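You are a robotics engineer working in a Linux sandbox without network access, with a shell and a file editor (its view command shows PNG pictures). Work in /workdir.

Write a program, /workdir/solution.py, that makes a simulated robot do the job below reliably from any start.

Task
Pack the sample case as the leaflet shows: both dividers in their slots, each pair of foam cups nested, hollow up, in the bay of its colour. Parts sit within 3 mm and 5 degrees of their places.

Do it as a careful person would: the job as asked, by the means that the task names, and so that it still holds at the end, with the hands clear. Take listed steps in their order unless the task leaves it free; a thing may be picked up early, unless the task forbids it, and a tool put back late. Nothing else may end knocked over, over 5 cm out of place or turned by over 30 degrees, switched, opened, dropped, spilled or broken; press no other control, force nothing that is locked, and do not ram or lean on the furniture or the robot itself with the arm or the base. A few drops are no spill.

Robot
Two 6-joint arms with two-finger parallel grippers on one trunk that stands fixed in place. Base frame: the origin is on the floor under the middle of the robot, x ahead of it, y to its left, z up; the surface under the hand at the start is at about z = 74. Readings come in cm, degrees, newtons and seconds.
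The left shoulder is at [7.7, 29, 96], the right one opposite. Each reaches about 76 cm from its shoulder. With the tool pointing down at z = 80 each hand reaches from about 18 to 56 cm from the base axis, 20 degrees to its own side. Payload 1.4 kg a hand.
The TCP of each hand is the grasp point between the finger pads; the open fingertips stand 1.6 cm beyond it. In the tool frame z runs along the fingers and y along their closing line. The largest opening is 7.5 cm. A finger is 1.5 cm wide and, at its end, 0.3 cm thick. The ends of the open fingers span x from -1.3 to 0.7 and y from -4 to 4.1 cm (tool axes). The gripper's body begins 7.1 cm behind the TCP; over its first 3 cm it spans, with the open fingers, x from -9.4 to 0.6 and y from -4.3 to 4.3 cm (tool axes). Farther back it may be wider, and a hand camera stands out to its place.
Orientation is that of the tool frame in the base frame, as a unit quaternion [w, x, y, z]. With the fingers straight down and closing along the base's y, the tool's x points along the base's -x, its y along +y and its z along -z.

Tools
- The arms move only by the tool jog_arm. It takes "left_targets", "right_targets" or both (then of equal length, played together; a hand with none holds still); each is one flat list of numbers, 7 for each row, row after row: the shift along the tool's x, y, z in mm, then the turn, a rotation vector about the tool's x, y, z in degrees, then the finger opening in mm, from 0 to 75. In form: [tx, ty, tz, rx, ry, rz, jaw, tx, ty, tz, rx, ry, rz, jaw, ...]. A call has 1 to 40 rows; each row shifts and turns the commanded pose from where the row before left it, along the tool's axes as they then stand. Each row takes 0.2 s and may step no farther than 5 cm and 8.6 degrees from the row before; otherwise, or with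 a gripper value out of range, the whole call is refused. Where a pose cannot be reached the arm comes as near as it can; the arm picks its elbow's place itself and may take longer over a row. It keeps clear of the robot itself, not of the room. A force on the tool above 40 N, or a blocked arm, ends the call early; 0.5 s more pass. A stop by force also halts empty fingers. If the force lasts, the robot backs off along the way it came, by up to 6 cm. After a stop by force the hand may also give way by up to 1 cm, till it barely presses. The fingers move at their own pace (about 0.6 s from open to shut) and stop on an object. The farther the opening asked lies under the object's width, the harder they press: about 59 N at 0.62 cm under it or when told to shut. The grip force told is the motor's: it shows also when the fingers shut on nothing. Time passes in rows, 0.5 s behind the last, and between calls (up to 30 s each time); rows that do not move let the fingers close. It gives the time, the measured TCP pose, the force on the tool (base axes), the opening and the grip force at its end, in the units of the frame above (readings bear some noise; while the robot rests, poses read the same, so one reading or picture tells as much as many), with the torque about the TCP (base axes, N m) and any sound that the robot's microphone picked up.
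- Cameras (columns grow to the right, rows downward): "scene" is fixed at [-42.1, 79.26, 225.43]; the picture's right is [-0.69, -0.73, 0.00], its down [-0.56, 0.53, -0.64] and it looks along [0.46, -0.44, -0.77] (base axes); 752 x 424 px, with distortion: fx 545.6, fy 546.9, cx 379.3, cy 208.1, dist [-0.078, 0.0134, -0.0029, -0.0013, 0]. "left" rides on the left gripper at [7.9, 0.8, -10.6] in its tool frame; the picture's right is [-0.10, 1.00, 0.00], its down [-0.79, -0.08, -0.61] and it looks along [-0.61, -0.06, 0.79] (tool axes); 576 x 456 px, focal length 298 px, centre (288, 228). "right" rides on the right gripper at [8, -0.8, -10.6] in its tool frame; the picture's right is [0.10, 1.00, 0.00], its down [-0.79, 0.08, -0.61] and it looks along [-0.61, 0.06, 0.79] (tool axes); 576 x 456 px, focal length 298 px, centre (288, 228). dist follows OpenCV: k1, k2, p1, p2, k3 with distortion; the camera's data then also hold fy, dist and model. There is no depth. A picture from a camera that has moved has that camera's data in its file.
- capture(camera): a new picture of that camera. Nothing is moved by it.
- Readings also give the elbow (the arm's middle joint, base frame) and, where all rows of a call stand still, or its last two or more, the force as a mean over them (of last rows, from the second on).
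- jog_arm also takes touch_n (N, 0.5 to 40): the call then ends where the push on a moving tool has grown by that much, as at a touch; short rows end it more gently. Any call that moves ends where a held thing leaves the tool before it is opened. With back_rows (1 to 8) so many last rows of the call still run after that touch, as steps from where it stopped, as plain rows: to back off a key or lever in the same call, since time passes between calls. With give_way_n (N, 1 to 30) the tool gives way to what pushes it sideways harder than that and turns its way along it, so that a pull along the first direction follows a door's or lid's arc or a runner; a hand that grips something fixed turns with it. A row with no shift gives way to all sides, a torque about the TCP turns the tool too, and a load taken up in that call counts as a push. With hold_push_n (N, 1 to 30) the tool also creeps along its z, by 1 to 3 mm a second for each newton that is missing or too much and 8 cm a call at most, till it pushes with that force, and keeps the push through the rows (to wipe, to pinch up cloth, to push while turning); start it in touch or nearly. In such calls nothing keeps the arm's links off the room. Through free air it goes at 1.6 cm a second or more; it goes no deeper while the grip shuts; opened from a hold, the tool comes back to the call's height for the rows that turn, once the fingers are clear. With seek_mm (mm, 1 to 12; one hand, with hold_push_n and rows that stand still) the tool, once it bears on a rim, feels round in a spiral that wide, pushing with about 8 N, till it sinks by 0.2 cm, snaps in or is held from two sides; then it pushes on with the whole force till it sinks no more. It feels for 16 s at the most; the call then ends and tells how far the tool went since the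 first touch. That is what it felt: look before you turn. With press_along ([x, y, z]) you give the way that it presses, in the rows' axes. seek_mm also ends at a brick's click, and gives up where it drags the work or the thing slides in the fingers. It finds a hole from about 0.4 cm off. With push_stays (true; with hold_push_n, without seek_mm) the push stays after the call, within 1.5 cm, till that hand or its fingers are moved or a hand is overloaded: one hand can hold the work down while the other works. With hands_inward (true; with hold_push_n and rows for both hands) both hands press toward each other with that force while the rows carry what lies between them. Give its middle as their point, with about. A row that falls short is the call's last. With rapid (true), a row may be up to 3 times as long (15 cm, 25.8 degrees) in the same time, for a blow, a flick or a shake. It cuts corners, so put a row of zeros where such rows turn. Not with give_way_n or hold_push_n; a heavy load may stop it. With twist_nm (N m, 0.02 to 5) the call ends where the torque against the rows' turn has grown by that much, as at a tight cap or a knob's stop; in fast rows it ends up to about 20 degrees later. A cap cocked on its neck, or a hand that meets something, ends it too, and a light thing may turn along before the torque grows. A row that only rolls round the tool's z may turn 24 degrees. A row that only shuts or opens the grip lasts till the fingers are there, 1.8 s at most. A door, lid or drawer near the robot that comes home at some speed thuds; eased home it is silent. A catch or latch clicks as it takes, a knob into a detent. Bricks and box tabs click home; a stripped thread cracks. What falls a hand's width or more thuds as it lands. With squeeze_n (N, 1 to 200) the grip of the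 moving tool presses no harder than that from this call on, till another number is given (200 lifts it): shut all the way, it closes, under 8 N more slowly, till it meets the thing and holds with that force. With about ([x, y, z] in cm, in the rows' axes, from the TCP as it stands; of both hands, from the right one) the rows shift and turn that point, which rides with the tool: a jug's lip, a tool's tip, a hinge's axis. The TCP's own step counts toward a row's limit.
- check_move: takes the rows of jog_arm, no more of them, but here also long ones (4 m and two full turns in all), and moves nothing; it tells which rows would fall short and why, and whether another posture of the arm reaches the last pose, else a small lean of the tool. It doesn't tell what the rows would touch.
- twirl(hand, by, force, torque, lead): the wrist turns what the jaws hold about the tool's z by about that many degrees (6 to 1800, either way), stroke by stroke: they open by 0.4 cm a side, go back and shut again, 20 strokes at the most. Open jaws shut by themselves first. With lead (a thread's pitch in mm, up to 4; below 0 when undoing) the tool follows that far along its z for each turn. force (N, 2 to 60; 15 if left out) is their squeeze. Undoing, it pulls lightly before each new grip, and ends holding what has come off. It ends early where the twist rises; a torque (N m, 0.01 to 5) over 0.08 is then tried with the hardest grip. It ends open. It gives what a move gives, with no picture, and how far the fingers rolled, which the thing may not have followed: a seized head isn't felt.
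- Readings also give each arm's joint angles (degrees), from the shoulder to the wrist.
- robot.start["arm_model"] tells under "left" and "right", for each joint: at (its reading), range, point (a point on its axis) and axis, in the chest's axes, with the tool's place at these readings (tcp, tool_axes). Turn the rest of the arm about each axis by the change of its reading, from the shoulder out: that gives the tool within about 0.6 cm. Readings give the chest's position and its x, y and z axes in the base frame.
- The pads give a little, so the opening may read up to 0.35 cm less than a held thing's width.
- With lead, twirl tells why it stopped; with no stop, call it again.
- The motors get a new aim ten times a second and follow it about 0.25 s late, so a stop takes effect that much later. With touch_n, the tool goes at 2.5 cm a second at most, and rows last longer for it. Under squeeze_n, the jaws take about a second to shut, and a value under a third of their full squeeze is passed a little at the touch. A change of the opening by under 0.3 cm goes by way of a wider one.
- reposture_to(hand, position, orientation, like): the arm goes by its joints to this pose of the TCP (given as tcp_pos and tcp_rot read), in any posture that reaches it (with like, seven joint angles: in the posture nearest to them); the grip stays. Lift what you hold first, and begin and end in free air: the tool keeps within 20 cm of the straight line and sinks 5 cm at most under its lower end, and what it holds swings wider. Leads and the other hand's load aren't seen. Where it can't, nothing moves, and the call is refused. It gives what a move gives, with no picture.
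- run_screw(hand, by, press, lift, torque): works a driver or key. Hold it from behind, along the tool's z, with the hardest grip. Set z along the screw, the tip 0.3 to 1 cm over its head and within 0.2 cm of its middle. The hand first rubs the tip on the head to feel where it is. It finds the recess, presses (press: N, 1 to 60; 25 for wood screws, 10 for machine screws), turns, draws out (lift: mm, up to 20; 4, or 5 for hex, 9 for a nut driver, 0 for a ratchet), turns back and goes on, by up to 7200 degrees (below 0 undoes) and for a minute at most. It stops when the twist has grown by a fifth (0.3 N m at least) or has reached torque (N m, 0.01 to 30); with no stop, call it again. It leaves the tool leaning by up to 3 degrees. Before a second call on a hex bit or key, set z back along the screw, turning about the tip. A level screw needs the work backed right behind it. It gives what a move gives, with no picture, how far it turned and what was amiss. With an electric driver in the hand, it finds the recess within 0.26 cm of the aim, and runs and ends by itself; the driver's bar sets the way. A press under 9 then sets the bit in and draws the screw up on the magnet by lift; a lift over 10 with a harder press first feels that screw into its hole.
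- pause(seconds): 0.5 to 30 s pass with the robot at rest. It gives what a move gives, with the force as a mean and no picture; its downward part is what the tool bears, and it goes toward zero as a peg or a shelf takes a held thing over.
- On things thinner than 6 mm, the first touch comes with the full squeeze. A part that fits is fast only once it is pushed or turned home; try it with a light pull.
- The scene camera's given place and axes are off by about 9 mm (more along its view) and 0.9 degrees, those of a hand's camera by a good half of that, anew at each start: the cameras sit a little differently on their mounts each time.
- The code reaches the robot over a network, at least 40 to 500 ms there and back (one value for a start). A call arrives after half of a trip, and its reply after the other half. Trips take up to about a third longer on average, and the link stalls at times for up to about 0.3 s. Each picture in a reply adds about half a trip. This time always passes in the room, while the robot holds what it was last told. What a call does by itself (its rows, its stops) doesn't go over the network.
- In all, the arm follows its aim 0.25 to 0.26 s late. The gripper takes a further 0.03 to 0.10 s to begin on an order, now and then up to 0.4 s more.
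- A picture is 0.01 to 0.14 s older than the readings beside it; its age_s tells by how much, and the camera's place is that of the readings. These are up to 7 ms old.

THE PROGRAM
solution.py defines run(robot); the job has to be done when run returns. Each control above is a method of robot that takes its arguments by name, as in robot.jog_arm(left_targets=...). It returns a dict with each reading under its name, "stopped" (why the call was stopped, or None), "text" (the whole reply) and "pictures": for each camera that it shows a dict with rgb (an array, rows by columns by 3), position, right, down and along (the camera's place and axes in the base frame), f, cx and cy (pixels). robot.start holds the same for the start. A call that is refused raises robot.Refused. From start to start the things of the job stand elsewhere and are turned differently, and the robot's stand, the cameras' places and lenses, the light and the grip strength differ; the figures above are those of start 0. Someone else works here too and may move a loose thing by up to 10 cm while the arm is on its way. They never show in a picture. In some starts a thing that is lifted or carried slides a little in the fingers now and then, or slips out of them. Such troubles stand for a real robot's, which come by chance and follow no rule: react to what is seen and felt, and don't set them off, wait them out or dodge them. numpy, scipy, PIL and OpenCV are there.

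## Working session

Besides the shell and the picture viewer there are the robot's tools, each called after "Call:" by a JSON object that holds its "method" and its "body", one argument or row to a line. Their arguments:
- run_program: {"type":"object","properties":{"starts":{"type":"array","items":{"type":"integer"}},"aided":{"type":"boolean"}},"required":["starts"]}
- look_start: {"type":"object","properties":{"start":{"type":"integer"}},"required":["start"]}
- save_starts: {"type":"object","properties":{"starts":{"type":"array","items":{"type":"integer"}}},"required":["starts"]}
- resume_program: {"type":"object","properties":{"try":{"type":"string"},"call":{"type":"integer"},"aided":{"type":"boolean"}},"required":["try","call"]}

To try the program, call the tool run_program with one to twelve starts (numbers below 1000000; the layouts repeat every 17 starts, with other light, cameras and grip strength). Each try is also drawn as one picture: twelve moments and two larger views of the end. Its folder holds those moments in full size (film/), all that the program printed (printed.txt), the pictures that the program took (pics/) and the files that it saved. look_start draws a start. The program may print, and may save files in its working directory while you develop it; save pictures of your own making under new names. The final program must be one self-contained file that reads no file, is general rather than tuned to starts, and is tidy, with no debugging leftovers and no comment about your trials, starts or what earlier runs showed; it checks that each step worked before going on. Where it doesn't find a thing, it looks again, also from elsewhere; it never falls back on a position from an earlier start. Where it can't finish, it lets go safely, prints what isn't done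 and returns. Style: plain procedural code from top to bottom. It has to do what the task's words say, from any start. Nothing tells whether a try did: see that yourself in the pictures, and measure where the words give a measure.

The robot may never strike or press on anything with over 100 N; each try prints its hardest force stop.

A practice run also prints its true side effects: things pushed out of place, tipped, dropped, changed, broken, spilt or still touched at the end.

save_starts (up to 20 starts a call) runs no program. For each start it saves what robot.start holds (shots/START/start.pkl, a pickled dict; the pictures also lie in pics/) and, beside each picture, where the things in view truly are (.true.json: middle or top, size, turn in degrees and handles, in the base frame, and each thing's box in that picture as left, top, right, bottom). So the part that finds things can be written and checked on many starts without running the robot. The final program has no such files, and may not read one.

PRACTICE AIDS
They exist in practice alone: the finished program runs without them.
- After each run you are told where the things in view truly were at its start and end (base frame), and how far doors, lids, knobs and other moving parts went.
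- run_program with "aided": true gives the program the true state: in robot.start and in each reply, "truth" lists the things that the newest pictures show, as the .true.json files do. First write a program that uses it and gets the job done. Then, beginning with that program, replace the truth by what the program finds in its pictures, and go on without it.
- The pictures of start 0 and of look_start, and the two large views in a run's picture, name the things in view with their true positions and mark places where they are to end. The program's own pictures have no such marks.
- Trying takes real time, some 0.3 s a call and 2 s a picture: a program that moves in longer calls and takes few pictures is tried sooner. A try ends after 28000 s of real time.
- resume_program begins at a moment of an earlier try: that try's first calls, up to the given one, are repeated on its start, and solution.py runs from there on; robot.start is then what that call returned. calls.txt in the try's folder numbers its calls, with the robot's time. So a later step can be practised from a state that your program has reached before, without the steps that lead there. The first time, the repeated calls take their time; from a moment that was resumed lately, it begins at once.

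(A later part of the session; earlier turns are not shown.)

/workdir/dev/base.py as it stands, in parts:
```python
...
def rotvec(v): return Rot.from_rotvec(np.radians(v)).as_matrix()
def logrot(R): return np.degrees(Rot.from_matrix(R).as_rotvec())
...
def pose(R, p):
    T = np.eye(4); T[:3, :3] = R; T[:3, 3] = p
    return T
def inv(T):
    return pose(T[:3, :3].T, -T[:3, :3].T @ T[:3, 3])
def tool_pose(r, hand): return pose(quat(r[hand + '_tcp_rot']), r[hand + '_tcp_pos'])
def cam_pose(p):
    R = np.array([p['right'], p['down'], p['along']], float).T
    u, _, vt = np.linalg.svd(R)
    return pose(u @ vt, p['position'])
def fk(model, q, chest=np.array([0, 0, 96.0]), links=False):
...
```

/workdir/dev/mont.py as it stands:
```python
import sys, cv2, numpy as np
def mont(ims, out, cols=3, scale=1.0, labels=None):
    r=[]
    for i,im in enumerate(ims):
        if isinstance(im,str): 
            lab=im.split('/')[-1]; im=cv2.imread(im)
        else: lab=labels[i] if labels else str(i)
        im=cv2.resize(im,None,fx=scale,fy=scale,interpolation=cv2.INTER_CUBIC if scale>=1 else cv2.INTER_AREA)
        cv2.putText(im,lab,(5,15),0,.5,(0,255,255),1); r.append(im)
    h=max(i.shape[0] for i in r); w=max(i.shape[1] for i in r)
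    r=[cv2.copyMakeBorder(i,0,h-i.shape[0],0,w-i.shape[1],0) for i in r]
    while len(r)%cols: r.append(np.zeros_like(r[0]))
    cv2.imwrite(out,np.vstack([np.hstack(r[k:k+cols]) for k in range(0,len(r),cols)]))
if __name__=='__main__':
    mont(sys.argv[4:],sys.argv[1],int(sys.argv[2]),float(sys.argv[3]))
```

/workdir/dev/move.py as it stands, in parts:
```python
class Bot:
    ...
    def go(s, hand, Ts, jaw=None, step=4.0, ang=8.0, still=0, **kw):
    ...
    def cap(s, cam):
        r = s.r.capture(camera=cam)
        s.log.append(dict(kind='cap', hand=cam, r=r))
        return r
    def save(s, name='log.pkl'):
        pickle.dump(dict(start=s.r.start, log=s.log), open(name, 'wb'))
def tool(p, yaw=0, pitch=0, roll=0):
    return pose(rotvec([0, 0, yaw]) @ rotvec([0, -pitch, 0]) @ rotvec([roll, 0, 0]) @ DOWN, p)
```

View /workdir/tmp/m.png

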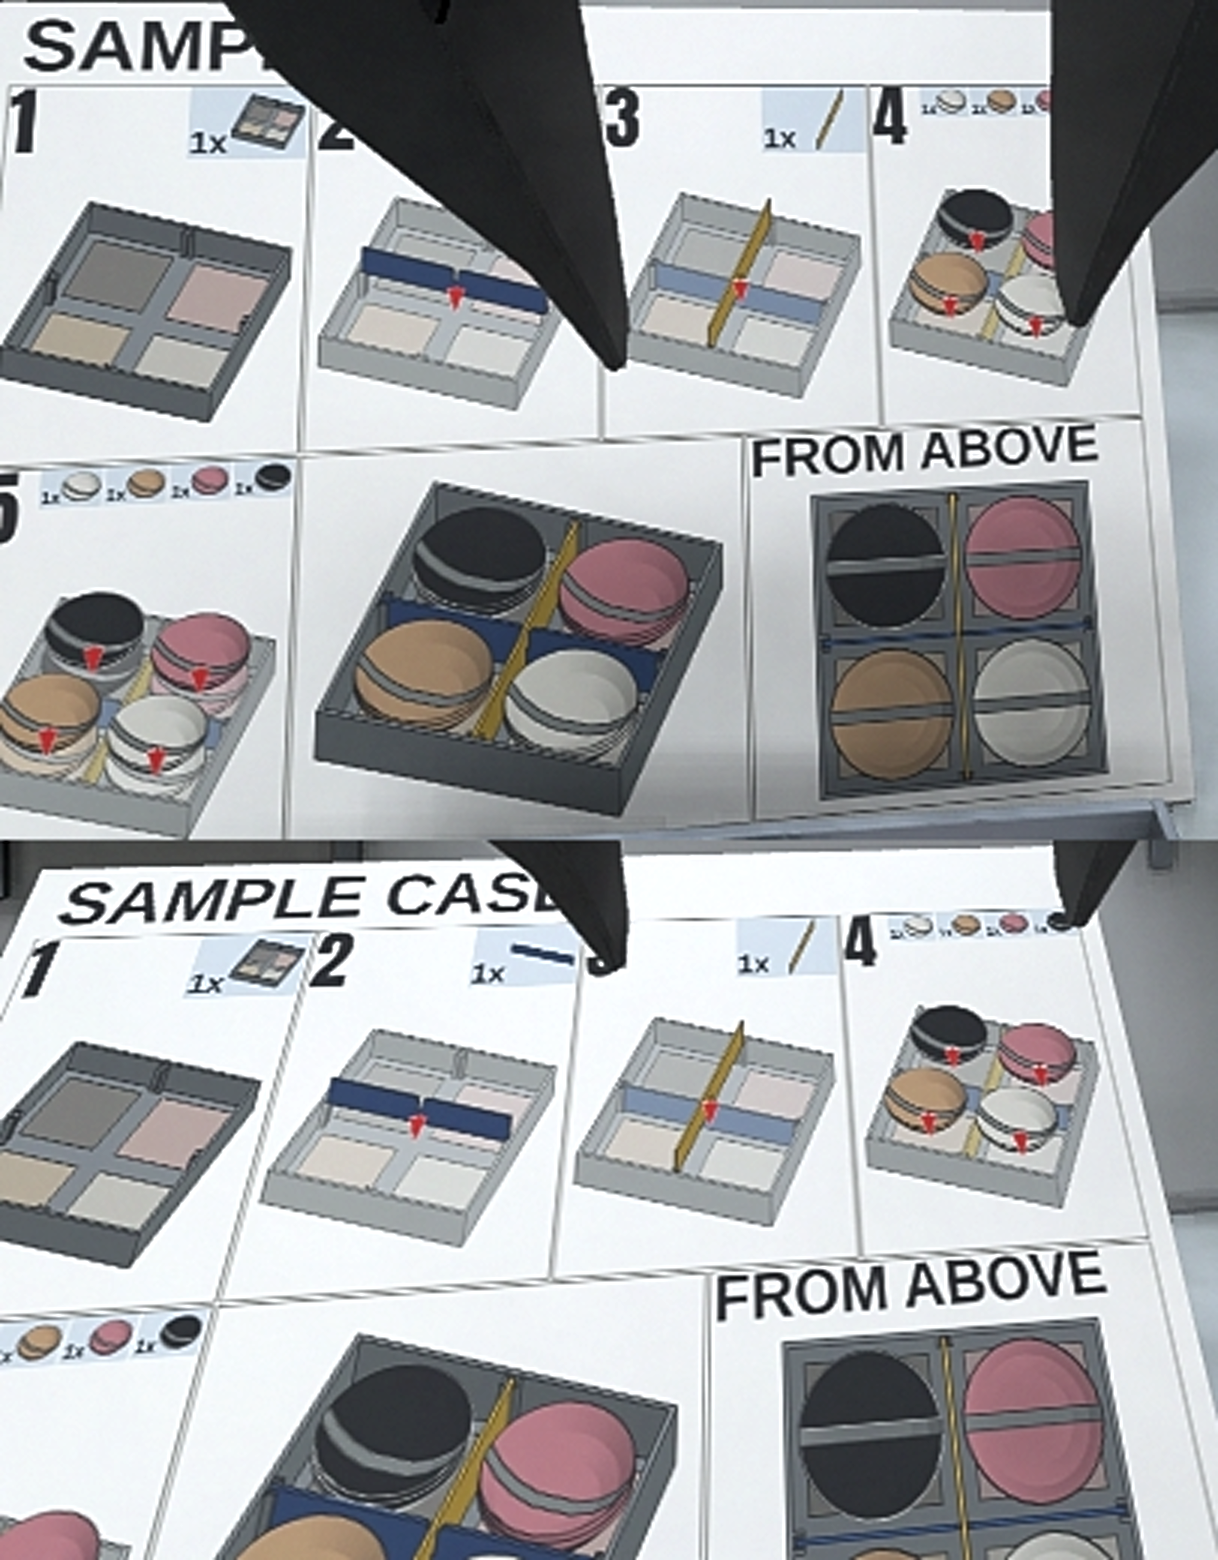

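View /workdir/runs/003_start4/film.png

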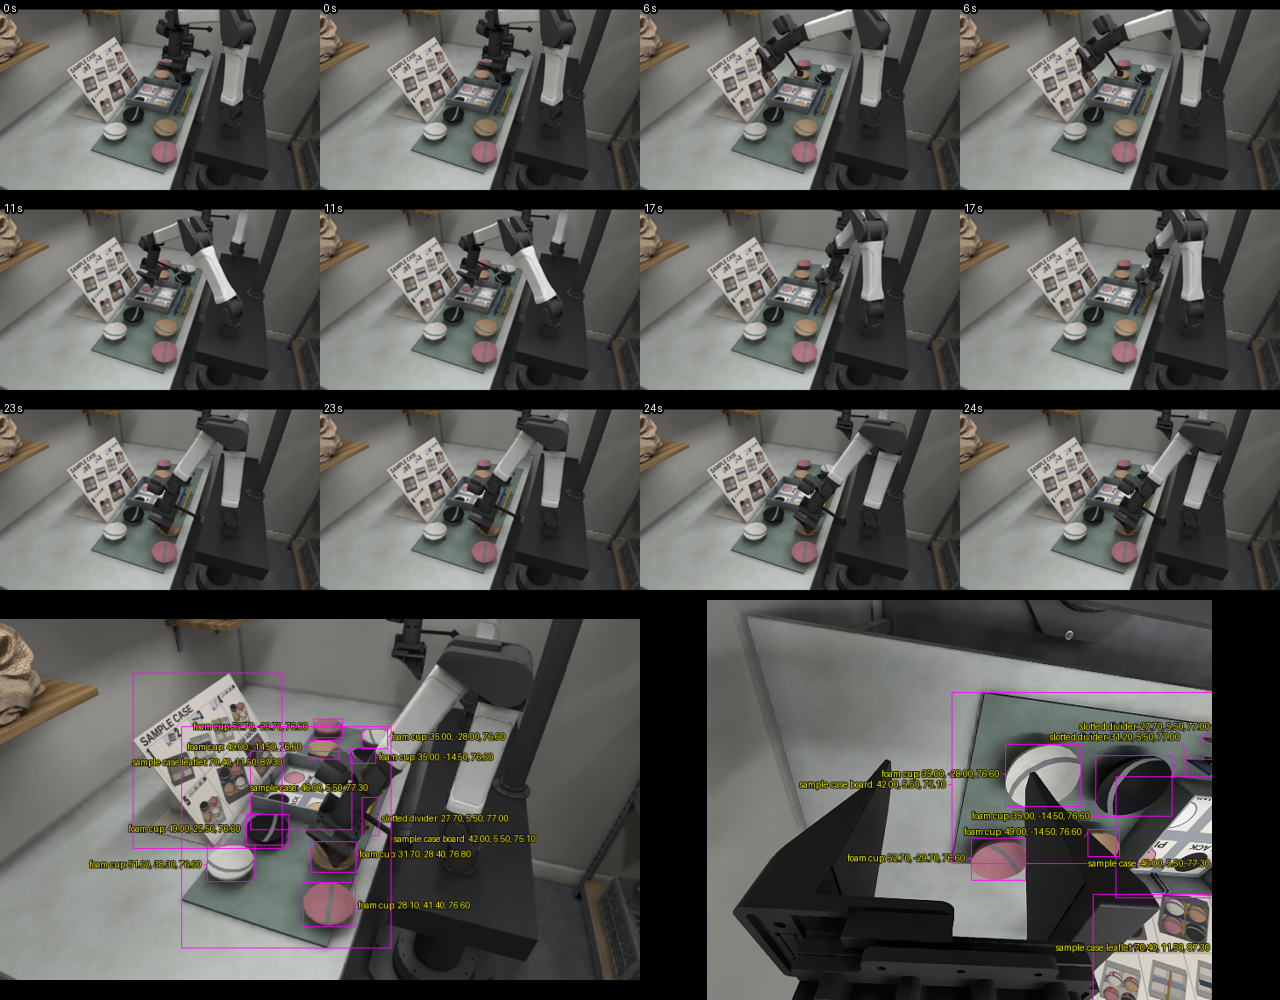

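```bash
cd /workdir && python3 -c "
import cv2,numpy as np,sys
sys.path.insert(0,'dev')
from mont import mont
def c(n,x,y,w=50,g=1.6):
    a=cv2.imread(f'runs/003_start4/pics/{n}_left.png')
    a=cv2.copyMakeBorder(a,100,100,100,100,0)[y-w+100:y+w+100,x-w+100:x+w+100]
    a=(255*(a/255.)**(1/g)).astype(np.uint8)
    return cv2.resize(a,(400,400),interpolation=cv2.INTER_CUBIC)
mont([c('012',318,128),c('015',500,130),c('015',140,155),c('017',318,80),c('017',318,165),c('019',280,85),c('024',385,115),c('024',55,175),c('022',300,160),c('017',480,35),c('022',265,235),c('026',260,215,65)],'tmp/m.png',4)
"
```

```text
(no output)
```

View /workdir/tmp/m.png

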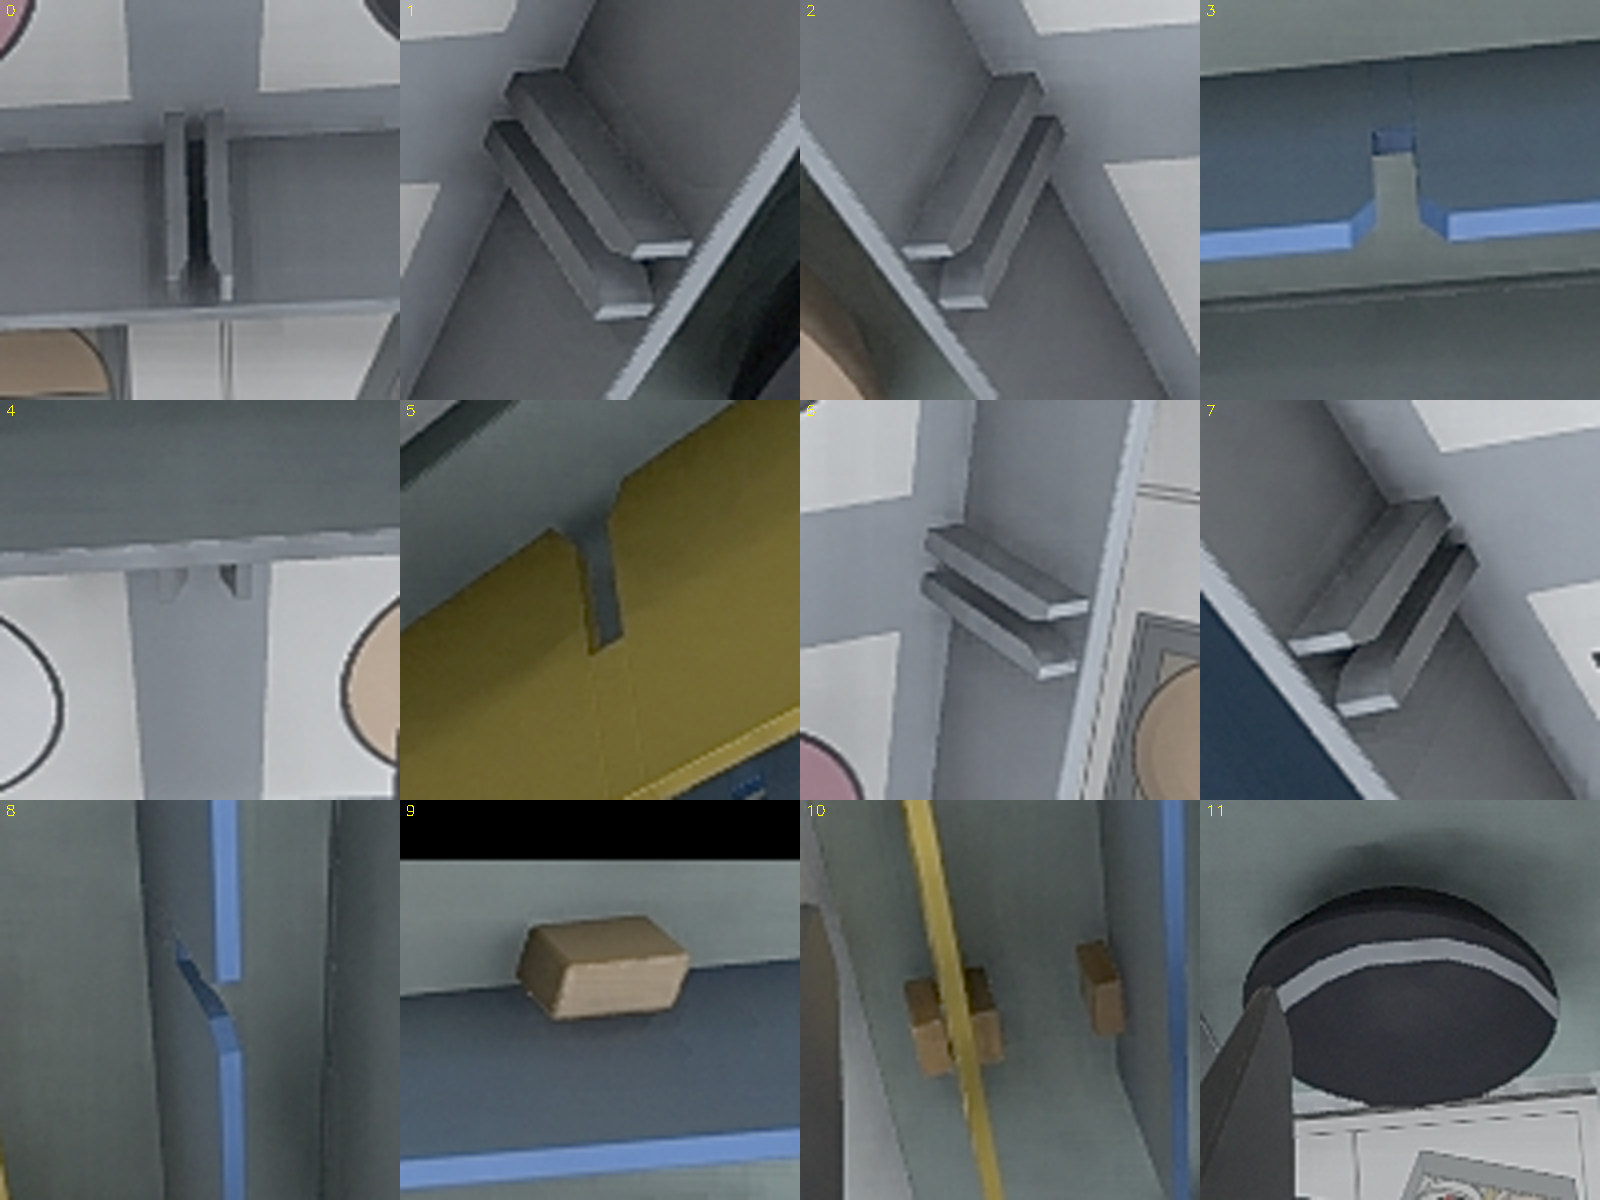

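```bash
cd /workdir && cat >> dev/base.py <<'EOF'

def unit(v):
    v = np.asarray(v, float); return v / np.linalg.norm(v)
def wrap(a, half=180.0): return (a + half) % (2 * half) - half
def arm_geometry(model, chest=np.array([0, 0, 96.0])):
    P = np.array(model['point'], float) + chest; A = np.array(model['axis'], float); q = np.array(model['at'])
    side = unit(A[1] * [1, 1, 0]); out = np.cross(side, [0, 0, 1.0])
    ang = lambda v: np.degrees(np.arctan2(v @ out, v[2]))
    u, _, vt = np.linalg.svd(np.array(model['tool_axes']).T); R = u @ vt
    s = np.linalg.lstsq(np.c_[A[5], -A[6]], P[6] - P[5], rcond=None)[0]
    W = P[5] + s[0] * A[5]
    up, fore, link = P[3] - P[1], P[4] - P[3], W - P[4]
    g = dict(base=np.array([P[0, 0], P[0, 1], P[1, 2]]), r0=(P[1] - P[0]) @ out, l1=np.linalg.norm(up), l2=np.linalg.norm(fore), l3=np.linalg.norm(link),
             w=R.T @ (W - np.array(model['tcp']) - chest), range=np.array(model['range'])[J])
    g['sign'] = np.array([np.sign(A[0, 2]), 1, 1, 1, np.sign(A[5] @ np.cross(unit(link), side)), np.sign(A[6] @ R[:, 2])])
    g['zero'] = np.zeros(6)
    g['zero'] = q[J] - ika(g, pose(R, np.array(model['tcp']) + chest))
    return g
def ika(g, T):
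    R = T[:3, :3]; W = T[:3, 3] + R @ g['w'] - g['base']
    a0 = np.arctan2(W[1], W[0]); c, s = np.cos(a0), np.sin(a0)
    out = np.array([c, s, 0]); side = np.array([-s, c, 0]); z = R[:, 2]
    phi = np.arctan2(z @ out, z[2]) % (2 * np.pi)
    link = out * np.sin(phi) + np.array([0, 0, np.cos(phi)])
    n = np.cross(link, side)
    a4 = np.arcsin(np.clip(z @ side, -1, 1))
    a5 = np.arctan2(R[:, 1] @ -n, R[:, 0] @ -n)
    r = np.hypot(W[0], W[1]) - g['r0'] - g['l3'] * np.sin(phi); h = W[2] - g['l3'] * np.cos(phi)
    ce = (r * r + h * h - g['l1'] ** 2 - g['l2'] ** 2) / (2 * g['l1'] * g['l2'])
    e = np.arccos(np.clip(ce, -1, 1))
    a1 = np.arctan2(r, h) - np.arctan2(g['l2'] * np.sin(e), g['l1'] + g['l2'] * ce)
    raw = np.degrees([a0, a1, e, phi - a1 - e, a4, a5]) * g['sign'] + g['zero']
    return wrap(raw)
EOF
cat > dev/t1.py <<'EOF'
from base import *
np.set_printoptions(precision=2, suppress=True, linewidth=150)
d=pickle.load(open('../shots/4/start.pkl','rb'))
for h in ['left','right']:
    m=d['arm_model'][h]; g=arm_geometry(m); print(g)
    for k in range(5):
        q=np.array(m['at'])+np.random.randn(7)*15; q[2]=0
        print(q[J], ika(g,fk(m,q))-q[J])
EOF
cd dev && python3 t1.py
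```

```text
{'base': array([ 6., 30., 96.]), 'r0': np.float64(2.005714643699047), 'l1': np.float64(26.403355847316078), 'l2': np.float64(25.222499876102685), 'l3': np.float64(7.401533802309343), 'w': array([ -4.4 ,  -0.  , -16.63]), 'range': array([[-148.,  173.],
       [ -88.,  118.],
       [   2.,  175.],
       [ -88.,   88.],
       [   2.,  178.],
       [-118.,  118.]]), 'sign': array([-1.,  1.,  1.,  1.,  1., -1.]), 'zero': array([  0.  ,   0.01,  13.75, -13.76,  90.  ,  57.83])}
[ 33.4  -21.23  79.89  94.32 100.27  40.34] [ -0.01   0.    -0.    -0.    -0.   -22.84]
[44.14  2.79 67.96 49.56 74.93 15.48] [-0.   -0.    0.01 -0.01 -0.   26.88]
[ 28.63 -23.1  104.3  103.11 117.71  13.88] [-0.01 -0.   -0.   -0.    0.   30.09]
[38.26 24.09 81.11 90.38 87.16 13.85] [ 0.   -0.    0.   -0.    0.   30.13]
[ 30.32 -20.23  68.08  84.24  78.52  10.88] [-0.01 -0.    0.01 -0.   -0.01 36.09]
{'base': array([  6., -30.,  96.]), 'r0': np.float64(1.994918282388992), 'l1': np.float64(26.400460223261263), 'l2': np.float64(25.21887190181195), 'l3': np.float64(7.395834979998474), 'w': array([ -4.4 ,  -0.  , -16.63]), 'range': array([[-148.,  173.],
       [ -88.,  118.],
       [   2.,  175.],
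       [ -88.,   88.],
       [   2.,  178.],
       [-118.,  118.]]), 'sign': array([ 1.,  1.,  1.,  1., -1.,  1.]), 'zero': array([  0.  ,  -0.02,  13.78, -13.76,  90.  ,  63.94])}
[  6.55  -0.06  73.67  79.91 101.85  29.18] [ 0.    0.   -0.    0.    0.    5.59]
[65.65 16.07 72.09 81.57 94.7  25.37] [ 0.   0.  -0.   0.   0.  13.2]
[ 53.71  16.17 104.6   78.82  88.84  32.39] [ 0.   -0.    0.   -0.   -0.   -0.84]
[38.32 -2.24 67.96 83.05 72.21 27.26] [ 0.    0.   -0.01  0.    0.    9.42]
[ 21.91   7.16 106.06  60.27  94.02  36.69] [ 0.   -0.    0.   -0.   -0.   -9.43]
```

```bash
cd /workdir && sed -i "s/np.sign(A\[6\] @ R\[:, 2\])/-np.sign(A[6] @ R[:, 2])/" dev/base.py && cat >> dev/base.py <<'EOF'
def margin(g, T):
    q = ika(g, T); lo = g['range'][:, 0].copy(); lo[2] = 20
    return min((q - lo).min(), (g['range'][:, 1] - q).min())
EOF
cd dev && python3 t1.py | grep -v range | tail -22 | grep -E "zero|^\[" ; cat > e2.py <<'EOF'

def path_ok(g, A, B):
    w = logrot(A[:3, :3].T @ B[:3, :3])
    return all(margin(g, pose(A[:3, :3] @ rotvec(w * t), A[:3, 3] * (1 - t) + B[:3, 3] * t)) > 2 for t in np.linspace(0.05, 1, 20))
def run(robot):
    b = Bot(robot)
    G = {h: arm_geometry(robot.start['arm_model'][h]) for h in ('left', 'right')}
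    case = [t for t in robot.start['truth'] if t['name'] == 'sample case'][0]['centre']
    rng = np.random.default_rng(1)
    for hand, other, sg in (('left', 'right', -1), ('right', 'left', 1)):
        b.go(other, [tool([30, sg * 30, 97]), tool([24, sg * 45, 97], sg * 30)])
        b.go(hand, tool([33, -sg * 20, 95], 0, 5))
        n = 0
        C = inv(tool_pose(robot.start, hand)) @ cam_pose(robot.start['pictures'][hand])
        while n < 28:
            T = tool([case[0] + rng.uniform(-16, 8), case[1] + rng.uniform(-14, 14), rng.uniform(85, 98)], sg * rng.uniform(-50, 140), rng.uniform(-20, 30), rng.uniform(-30, 30))
            K = T @ C
            pc = K[:3, :3].T @ (np.array([case[0], case[1], 75]) - K[:3, 3])
            u, v = pc[:2] / pc[2] * 298 + [288, 228]
            if not (150 < u < 430 and 70 < v < 230): continue
            if not path_ok(G[hand], b.cmd[hand], T): continue
            if abs(logrot(b.cmd[hand][:3, :3].T @ T[:3, :3])).max() > 100: continue
            n += 1
            b.go(hand, T, jaw=[75, 75, 40, 20, 10, 0, 75][n % 7], still=2)
            b.cap(hand)
            if n % 9 == 0:
                for k in range(2):
                    T2 = pose(rotvec(np.array([4, 4, 4]) * (2 * k - 1)) @ T[:3, :3], T[:3, 3] + np.array([2, 2, 1]) * (2 * k - 1))
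                    if path_ok(G[hand], T, T2):
                        b.go(hand, [T2, T], still=2); b.cap(hand)
        b.go(hand, tool([33, -sg * 20, 95], 0, 5), jaw=75)
    b.save()
EOF
cd ..; cat dev/base.py dev/move.py dev/e2.py > solution.py; python3 -c "
import pickle
d=pickle.load(open('runs/003_start4/log.pkl','rb'));print(d['start']['truth'][:2]); print(d['log'][2]['r']['text'], d['log'][2]['r']['taken'])"
```

```text
       [-118.,  118.]]), 'sign': array([-1.,  1.,  1.,  1.,  1.,  1.]), 'zero': array([  0.  ,   0.01,  13.75, -13.76,  90.  ,   0.01])}
[29.86 13.83 91.07 77.19 87.05 28.09] [ 0. -0.  0.  0.  0.  0.]
[ 15.53  -8.26  65.83 109.82  95.03  25.55] [-0. -0.  0. -0. -0. -0.]
[ 37.01   4.4  107.89  77.8  112.88  48.27] [-0.  0. -0. -0.  0. -0.]
[ 54.4   27.01  78.63  98.22 102.48  15.46] [ 0. -0.  0. -0.  0. -0.]
[24.89 17.36 85.36 62.58 75.   43.5 ] [ 0.  0. -0.  0. -0.  0.]
       [-118.,  118.]]), 'sign': array([ 1.,  1.,  1.,  1., -1., -1.]), 'zero': array([  0.  ,  -0.02,  13.78, -13.76,  90.  ,  -0.  ])}
[ 15.41  27.69  54.42  95.35 102.02  20.64] [ 0.    0.01 -0.01  0.01  0.    0.  ]
[  2.92  14.56 104.69  43.67  74.34  28.78] [ 0. -0. -0.  0.  0. -0.]
[ 39.89   2.11 110.07  64.37  65.9   14.1 ] [ 0.  0. -0. -0.  0. -0.]
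[14.43 21.79 92.19 82.84 89.37 38.12] [ 0. -0.  0. -0. -0.  0.]
[ 29.24  18.99  96.88  87.5  105.4   48.14] [ 0.   -0.    0.01 -0.   -0.    0.  ]
[{'name': 'slotted divider', 'centre': [31.2, 5.5, 77.0], 'size': [22.5, 0.3, 4.4], 'yaw': -90.0, 'tilt': 0, 'foot_top_z': [74.8, 79.2]}, {'name': 'slotted divider', 'centre': [27.7, 5.5, 77.0], 'size': [22.5, 0.3, 4.4], 'yaw': -90.0, 'tilt': 0, 'foot_top_z': [74.8, 79.2]}]
taken 
```

Call:
{"method": "run_program", "body": {
  "starts": [4,16],
  "aided": true
}}

```text
start 4: the program ran to its end; ended at 166 s after 138 calls; force stops 0; side effects: none; picture: runs/004_start4/film.png
truly, at the start (base frame, cm): slotted divider middle [31.2, 5.5, 77.0], turned -90.0 degrees; slotted divider middle [27.7, 5.5, 77.0], turned -90.0 degrees; foam cup middle [49.0, 25.5, 76.6], turned -90.0 degrees; foam cup middle [35.0, -14.5, 76.6], turned -10.0 degrees; foam cup middle [52.7, -29.7, 76.6], turned -120.0 degrees; foam cup middle [28.1, 41.4, 76.6], turned -78.0 degrees; foam cup middle [49.0, -14.5, 76.6], turned 4.0 degrees; foam cup middle [31.8, 28.8, 76.6], turned -2.0 degrees; foam cup middle [51.6, 38.3, 76.6], turned -160.0 degrees; foam cup middle [35.0, -28.0, 76.6], turned 131.0 degrees; sample case board middle [42.0, 5.5, 75.1], turned -90.0 degrees; sample case middle [46.0, 5.5, 77.3], turned -90.0 degrees; sample case leaflet middle [70.4, 11.5, 87.3], turned -88.0 degrees
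truly, at the end (base frame, cm): slotted divider middle [31.2, 5.5, 77.0], turned -90.0 degrees; slotted divider middle [27.7, 5.5, 77.0], turned -90.0 degrees; foam cup middle [49.0, 25.5, 76.6], turned -90.0 degrees; foam cup middle [35.0, -14.5, 76.6], turned -10.0 degrees; foam cup middle [52.7, -29.7, 76.6], turned -120.0 degrees; foam cup middle [28.1, 41.4, 76.6], turned -78.0 degrees; foam cup middle [49.0, -14.5, 76.6], turned 4.0 degrees; foam cup middle [31.8, 28.8, 76.6], turned -2.0 degrees; foam cup middle [51.6, 38.3, 76.6], turned -160.0 degrees; foam cup middle [35.0, -28.0, 76.6], turned 131.0 degrees; sample case board middle [42.0, 5.5, 75.1], turned -90.0 degrees; sample case middle [46.0, 5.5, 77.3], turned -90.0 degrees
7  0.35 -0.44] F [2.4, 1.9, 0.5] w 7.49 0.2 None [] t 118.5
go right cmd [47.33 -0.18 91.13] err [0.03 0.18 0.26] [ 0.36 -0.14  0.66] F [-5.0, -2.8, -0.7] w 7.49 0.1 None [] t 120.6
go right cmd [31.61  8.28 90.86] err [-0.05  0.17  0.14] [0.33 0.32 0.21] F [0.3, -1.3, -0.3] w 7.49 0.0 None [] t 123.9
go right cmd [39.   -0.82 93.88] err [0.14 0.07 0.04] [ 0.02 -0.5  -0.33] F [3.0, 2.3, 0.0] w 3.96 0.1 None [] t 126.2
go right cmd [33.63 -7.15 90.67] err [-0.07  0.14 -0.16] [-0.21 -0.09  0.42] F [4.2, 1.4, 0.6] w 1.99 0.0 None [] t 127.9
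go right cmd [31.29 -2.98 85.85] err [-0.08  0.08  0.12] [ 0.17  0.44 -0.11] F [-0.4, -0.1, 0.6] w 1.01 0.1 None [] t 130.4
go right cmd [31.29 -2.98 85.85] err [-0.01  0.1   0.12] [ 0.11 -0.47 -0.28] F [-1.3, -1.5, -1.2] w 1.01 0.1 None [] t 131.9
go right cmd [31.29 -2.98 85.85] err [ 0.02 -0.   -0.05] [-0.22  0.37  0.41] F [2.2, 2.6, -0.3] w 1.01 0.0 None [] t 133.4
go right cmd [42.29 -2.08 88.05] err [ 0.14 -0.01  0.09] [-0.04 -0.26 -0.11] F [-6.9, -4.0, -1.7] w 0.04 39.5 None [] t 136.9
go right cmd [44.46 -7.51 90.56] err [-0.03  0.11 -0.09] [-0.29  0.35  0.38] F [1.8, 1.0, -0.6] w 7.49 0.0 None [] t 140.0
go right cmd [34.37 -7.14 93.15] err [0.01 0.04 0.01] [ 0.2  -0.09  0.45] F [-0.9, -2.1, 0.1] w 7.49 0.0 None [] t 142.6
go right cmd [46.57 -4.98 91.65] err [ 0.03  0.05 -0.02] [-0.05 -0.07 -0.11] F [5.3, 3.5, 0.2] w 7.49 0.1 None [] t 146.1
go right cmd [47.22  3.18 91.61] err [0.15 0.22 0.2 ] [ 0.49 -0.17  0.35] F [-4.6, -5.6, -1.9] w 4.0 0.0 None [] t 148.0
go right cmd [43.51 -1.16 91.5 ] err [ 0.16  0.05 -0.11] [-0.38  0.03  0.14] F [-0.7, -1.5, -2.1] w 2.01 0.1 None [] t 151.3
go right cmd [38.45  4.55 88.43] err [-0.03  0.17  0.22] [0.22 0.08 0.37] F [1.3, 0.1, 1.0] w 1.0 0.1 None [] t 153.2
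go right cmd [42.48 -6.65 87.24] err [ 0.06 -0.01 -0.03] [-0.13  0.    0.02] F [-0.2, -0.3, -0.7] w 0.0 39.2 None [] t 155.1
go right cmd [42.77 -3.39 88.87] err [0.12 0.18 0.09] [ 0.24  0.01 -0.36] F [-3.5, -3.5, -1.3] w 7.51 0.1 None [] t 158.1
go right cmd [42.77 -3.39 88.87] err [0.08 0.1  0.15] [ 0.03 -0.31 -0.23] F [-4.4, -2.4, -0.8] w 7.51 0.0 None [] t 159.6
go right cmd [42.77 -3.39 88.87] err [-0.01  0.01 -0.1 ] [-0.18  0.6   0.28] F [5.1, 3.7, 1.0] w 7.51 0.0 None [] t 161.1
go right cmd [31.66 -7.21 97.02] err [ 0.23  0.08 -0.05] [0.12 0.22 0.26] F [1.9, 3.6, 0.6] w 7.51 0.1 None [] t 163.8
go right cmd [ 33. -20.  95.] err [0.18 0.1  0.07] [-0.1  -0.39 -0.35] F [-0.5, -0.4, 0.7] w 7.51 0.1 None [] t 165.5

start 16: the program ran to its end; ended at 208 s after 140 calls; force stops 0; side effects: none; picture: runs/004_start16/film.png
truly, at the start (base frame, cm): slotted divider middle [31.2, 0.5, 77.0], turned -90.0 degrees; slotted divider middle [27.7, 0.5, 77.0], turned -90.0 degrees; foam cup middle [47.7, 19.8, 76.6], turned -169.0 degrees; foam cup middle [35.0, -19.5, 76.6], turned -10.0 degrees; foam cup middle [57.5, -35.5, 76.6], turned 35.0 degrees; foam cup middle [35.2, 36.6, 76.6], turned 34.0 degrees; foam cup middle [54.1, -18.5, 76.6], turned -81.0 degrees; foam cup middle [35.0, 20.5, 76.6], turned 84.0 degrees; foam cup middle [54.9, 37.6, 76.6], turned 16.0 degrees; foam cup middle [33.4, -42.3, 76.6], turned -33.0 degrees; sample case board middle [42.0, 0.5, 75.1], turned -90.0 degrees; sample case middle [46.0, 0.5, 77.3], turned -90.0 degrees
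truly, at the end (base frame, cm): slotted divider middle [31.2, 0.5, 77.0], turned -90.0 degrees; slotted divider middle [27.7, 0.5, 77.0], turned -90.0 degrees; foam cup middle [47.7, 19.8, 76.6], turned -169.0 degrees; foam cup middle [35.0, -19.5, 76.6], turned -10.0 degrees; foam cup middle [57.5, -35.5, 76.6], turned 35.0 degrees; foam cup middle [35.2, 36.6, 76.6], turned 34.0 degrees; foam cup middle [54.1, -18.5, 76.6], turned -81.0 degrees; foam cup middle [35.0, 20.5, 76.6], turned 84.0 degrees; foam cup middle [54.9, 37.6, 76.6], turned 16.0 degrees; foam cup middle [33.4, -42.3, 76.6], turned -33.0 degrees; sample case board middle [42.0, 0.5, 75.1], turned -90.0 degrees; sample case middle [46.0, 0.5, 77.3], turned -90.0 degrees
 F [1.4, 1.3, 1.1] w 7.51 0.1 None [] t 149.6
go right cmd [31.29 -7.98 85.85] err [-0.13 -0.11 -0.07] [-0.27  0.52  0.48] F [0.7, 3.1, 0.1] w 7.51 0.0 None [] t 153.1
go right cmd [42.29 -7.08 88.05] err [0.05 0.08 0.13] [-0.02 -0.39 -0.38] F [-4.7, -2.1, -1.0] w 7.51 0.1 None [] t 157.1
go right cmd [50.24  1.21 90.13] err [-0.01  0.12  0.32] [ 0.29 -0.14  0.43] F [-3.1, -2.0, -1.1] w 4.01 0.1 None [] t 159.8
go right cmd [ 37.67 -10.2   96.9 ] err [0.09 0.12 0.1 ] [-0.2  -0.23  0.49] F [3.3, 1.6, 1.3] w 2.02 0.1 None [] t 163.9
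go right cmd [ 44.46 -12.51  90.56] err [-0.01  0.02  0.25] [-0.02  0.04 -0.23] F [-3.2, -1.7, -0.3] w 1.01 0.2 None [] t 167.1
go right cmd [ 44.46 -12.51  90.56] err [0.01 0.14 0.22] [-0.15 -0.02 -0.16] F [-4.0, -0.4, -0.6] w 1.01 0.0 None [] t 169.0
go right cmd [ 44.46 -12.51  90.56] err [-0.13  0.05 -0.07] [-0.19  0.39  0.41] F [4.3, 1.1, -0.1] w 1.01 0.1 None [] t 171.0
go right cmd [49.41 -8.1  90.54] err [0.02 0.14 0.15] [ 0.45 -0.41  0.25] F [-6.5, -2.7, -1.5] w 0.03 42.0 None [] t 173.3
go right cmd [ 34.37 -12.14  93.15] err [0.01 0.04 0.1 ] [0.06 0.24 0.4 ] F [1.0, 0.0, -1.0] w 7.46 0.0 None [] t 175.7
go right cmd [46.57 -9.98 91.65] err [0.06 0.16 0.14] [-0.04 -0.23 -0.14] F [-2.7, -1.3, -0.8] w 7.46 0.1 None [] t 179.6
go right cmd [31.74  7.95 97.42] err [0.02 0.13 0.06] [ 0.22 -0.18  0.38] F [-1.2, -1.0, 1.6] w 7.46 0.0 None [] t 183.8
go right cmd [47.22 -1.82 91.61] err [-0.07  0.03 -0.  ] [-0.1   0.04 -0.13] F [-1.8, -2.1, -1.4] w 3.95 0.1 None [] t 187.7
go right cmd [44.88 -5.2  95.98] err [0.1  0.09 0.11] [-0.09 -0.42  0.09] F [-2.1, -1.5, -2.2] w 2.06 0.0 None [] t 190.5
go right cmd [42.77 -8.39 88.87] err [ 0.05  0.15 -0.09] [-0.17  0.18  0.59] F [3.3, 3.2, 0.2] w 0.9 0.0 None [] t 193.4
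go right cmd [ 31.66 -12.21  97.02] err [ 0.07  0.12 -0.07] [0.08 0.   0.63] F [2.4, 1.4, 1.0] w 0.0 41.8 None [] t 196.6
go right cmd [44.17 -6.35 96.47] err [0.2  0.06 0.06] [-0.39 -0.61  0.28] F [-4.8, -1.9, -1.7] w 7.46 0.0 None [] t 199.5
go right cmd [44.17 -6.35 96.47] err [0.07 0.1  0.18] [-0.   -0.47  0.11] F [-5.5, -0.7, -1.7] w 7.46 0.0 None [] t 201.5
go right cmd [44.17 -6.35 96.47] err [-0.15  0.21 -0.  ] [0.25 0.38 0.46] F [5.6, 1.7, 1.2] w 7.46 0.0 None [] t 203.4
go right cmd [ 36.7  -12.19  88.1 ] err [0.   0.04 0.02] [-0.52  0.04 -0.25] F [3.0, 1.3, -0.3] w 7.46 0.0 None [] t 206.0
go right cmd [ 33. -20.  95.] err [ 0.05  0.05 -0.04] [ 0.08 -0.04  0.81] F [-2.6, -1.0, -1.7] w 7.46 0.1 None [] t 208.3
```

```bash
cd /workdir && cat > dev/data.py <<'EOF'
from base import *
np.set_printoptions(precision=3, suppress=True, linewidth=170)
def load(run):
    d=pickle.load(open(f'/workdir/runs/{run}/log.pkl','rb')); out=[]; last=d['start']
    for e in d['log']:
        if e['kind']=='go': last=e['r']
        elif e['kind']=='cap':
            h=e['hand']
            if h=='scene': continue
            out.append(dict(hand=h,pic=e['r']['pictures'][h],r=last,truth=e['r'].get('truth'),q=np.array(last[h+'_joint angles']),T=tool_pose(last,h),w=last[h+'_gripper_width']))
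    return d['start'],out
def proj(K,pic,P):
    c=(np.asarray(P,float)-K[:3,3])@K[:3,:3]
    return c[...,:2]/c[...,2:]*pic['f']+[pic['cx']-.5,pic['cy']-.5]
EOF
cd dev && python3 -c "
from data import *
from mont import mont
st,D=load('004_start4')
ims=[]
for d in D[:34:3]:
    im=d['pic']['rgb'][...,::-1].copy()
    P=np.array([[-1,-1],[1,-1],[1,1],[-1,1]])*11.8+[46,5.5]
    uv=proj(cam_pose(d['pic']),d['pic'],np.c_[P,[79.8]*4])
    cv2.polylines(im,[uv.astype(np.int32)],True,(0,255,0)); ims.append(im)
mont(ims,'../tmp/m.png',4,0.7,[str(i) for i in range(0,34,3)])
"
```

```text
(no output)
```

View /workdir/tmp/m.png

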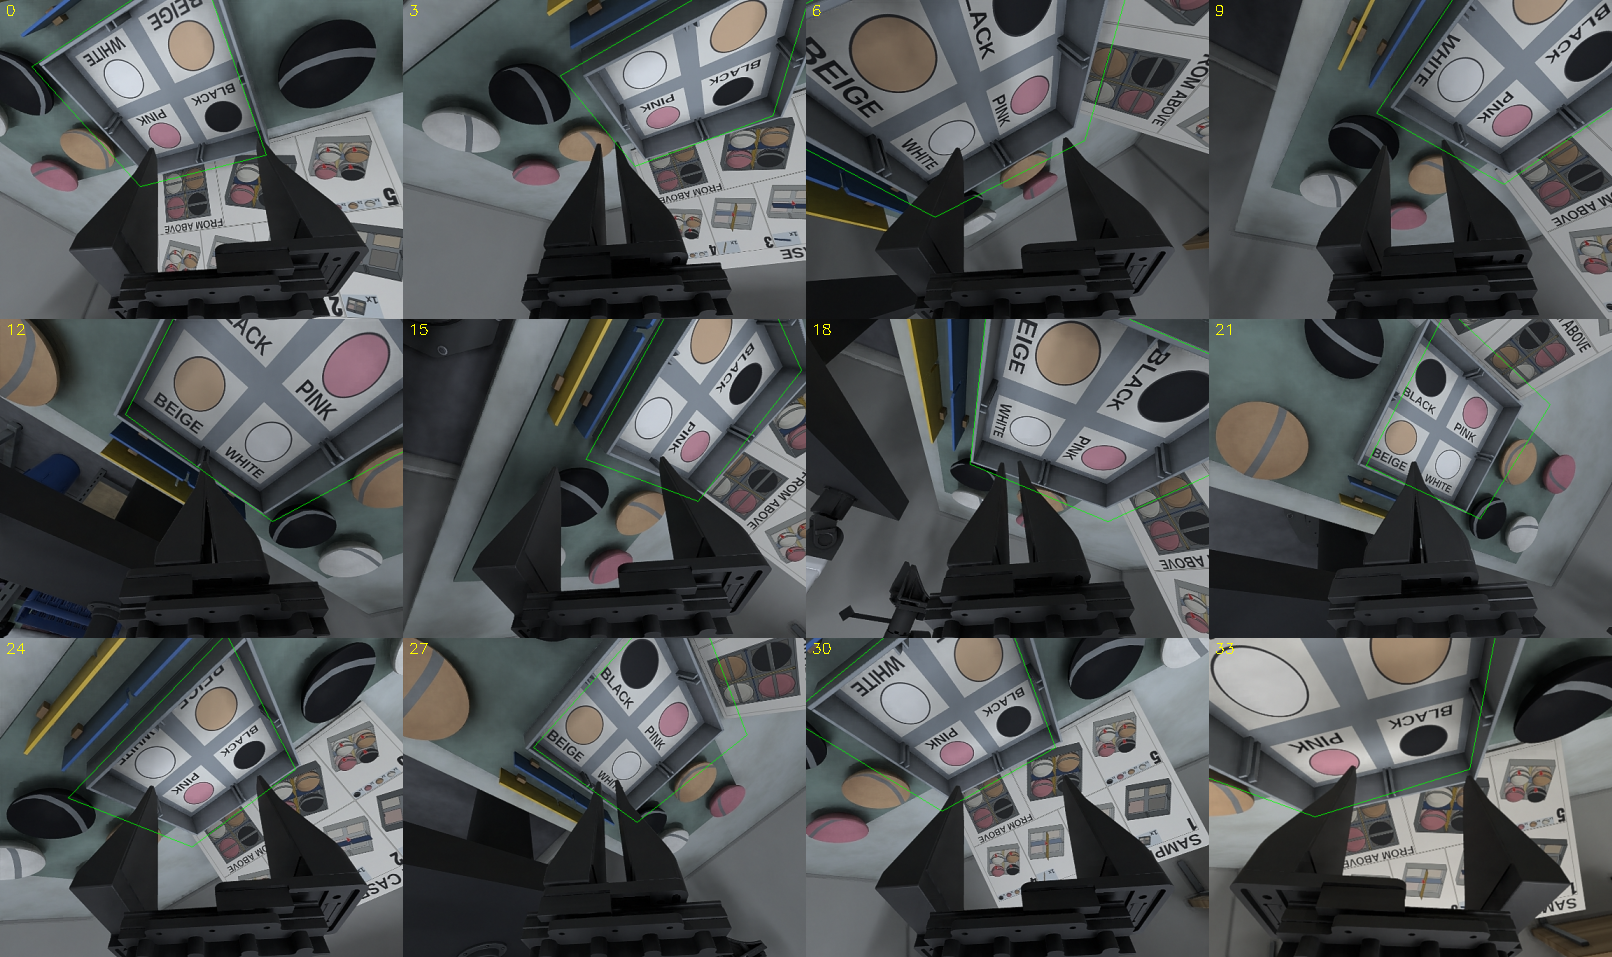

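```bash
cd /workdir/dev && python3 -c "
from data import *
st,D=load('004_start4')
im=D[21]['pic']['rgb'][...,::-1][:300,190:490]
cv2.imwrite('../tmp/m.png',cv2.resize(im,None,fx=4,fy=4,interpolation=cv2.INTER_CUBIC))
"
```

```text
(no output)
```

View /workdir/tmp/m.png

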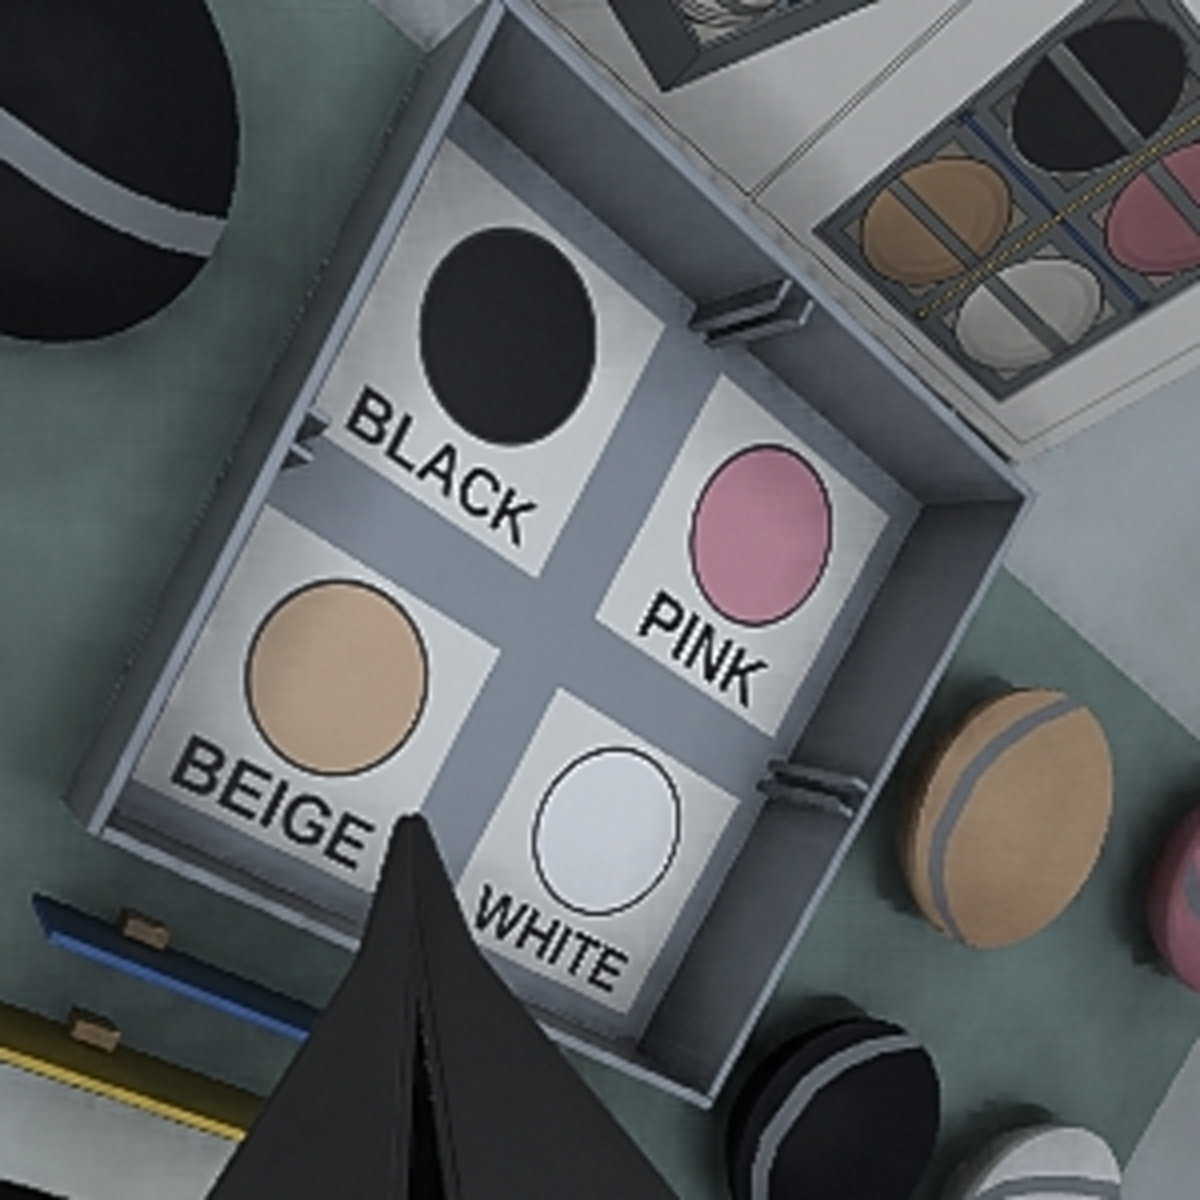

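```bash
cd /workdir/dev && cat > t2.py <<'EOF'
from data import *
st,D=load('004_start4'); pic=D[21]['pic']
cv=lambda p:(np.array(p,float)+.5)/4-.5+[190,0]
uv=cv([(497,-10),(1038,493),(711,1110),(88,833),(63,800),(466,99),(921,503),(636,1042)])
K0=cam_pose(pic); K0[:3,3]-=[46,5.5,74.8]
def mk(x): return pose(rotvec(x[:3])@K0[:3,:3],K0[:3,3]+x[3:6])
def f(x):
    a,h=x[6:8]
    P=[(11.8,11.8,5),(11.8,-11.8,5),(-11.8,-11.8,5),(-11.8,11.8,5),(-11.8,11.8,0),(a,a,h),(a,-a,h),(-a,-a,h)]
    return (proj(mk(x),pic,P)-uv).ravel()
s=least_squares(f,[0,0,0,0,0,0,11.5,.3]); print(s.x,s.fun); K=mk(s.x)
def un(p,z):
    d=K[:3,:3]@np.r_[(cv(p)-[287.5,227.5])/pic['f'],1]; return K[:3,3]+d*(z-K[2,3])/d[2]
h=s.x[7]
for p in [(665,324),(539,577),(722,372),(889,516),(775,737),(596,616),(501,651),(557,686),(740,800),(626,1014),(268,503),(508,335),(762,535),(337,676),(606,830),(697,322),(712,342),(765,765),(760,790)]: print(p,un(p,h))
g=np.arange(-12.5,12.5,0.025); X,Y=np.meshgrid(-g,-g,indexing='ij')
m=proj(K,pic,np.dstack([X,Y,X*0+h])).astype(np.float32)
cv2.imwrite('../tmp/m.png',cv2.remap(pic['rgb'][...,::-1],m[...,0],m[...,1],cv2.INTER_CUBIC))
EOF
python3 t2.py
```

```text
[-4.061 -3.369 -0.355 -1.116  1.262  1.453 10.793  1.551] [ 1.239 -0.867 -0.471  0.55  -1.005 -0.721 -0.059  0.171 -0.044 -0.013 -2.432  0.272  0.937  1.883  2.151 -1.079]
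(665, 324) [9.83  1.881 1.551]
(539, 577) [1.146 1.791 1.551]
(722, 372) [ 9.847 -0.725  1.551]
(889, 516) [ 9.811 -9.473  1.551]
(775, 737) [ 1.104 -9.594  1.551]
(596, 616) [ 1.127 -0.708  1.551]
(501, 651) [-1.468  1.801  1.551]
(557, 686) [-1.472 -0.607  1.551]
(740, 800) [-1.475 -9.527  1.551]
(626, 1014) [-10.289  -9.499   1.551]
(268, 503) [-1.397 10.563  1.551]
(508, 335) [6.56  6.35  1.551]
(762, 535) [ 6.523 -5.03   1.551]
(337, 676) [-4.722  6.366  1.551]
(606, 830) [-4.788 -4.956  1.551]
(697, 322) [10.532  0.91   1.551]
(712, 342) [10.365  0.103  1.551]
(765, 765) [ 0.068 -9.789  1.551]
(760, 790) [ -0.786 -10.125   1.551]
```

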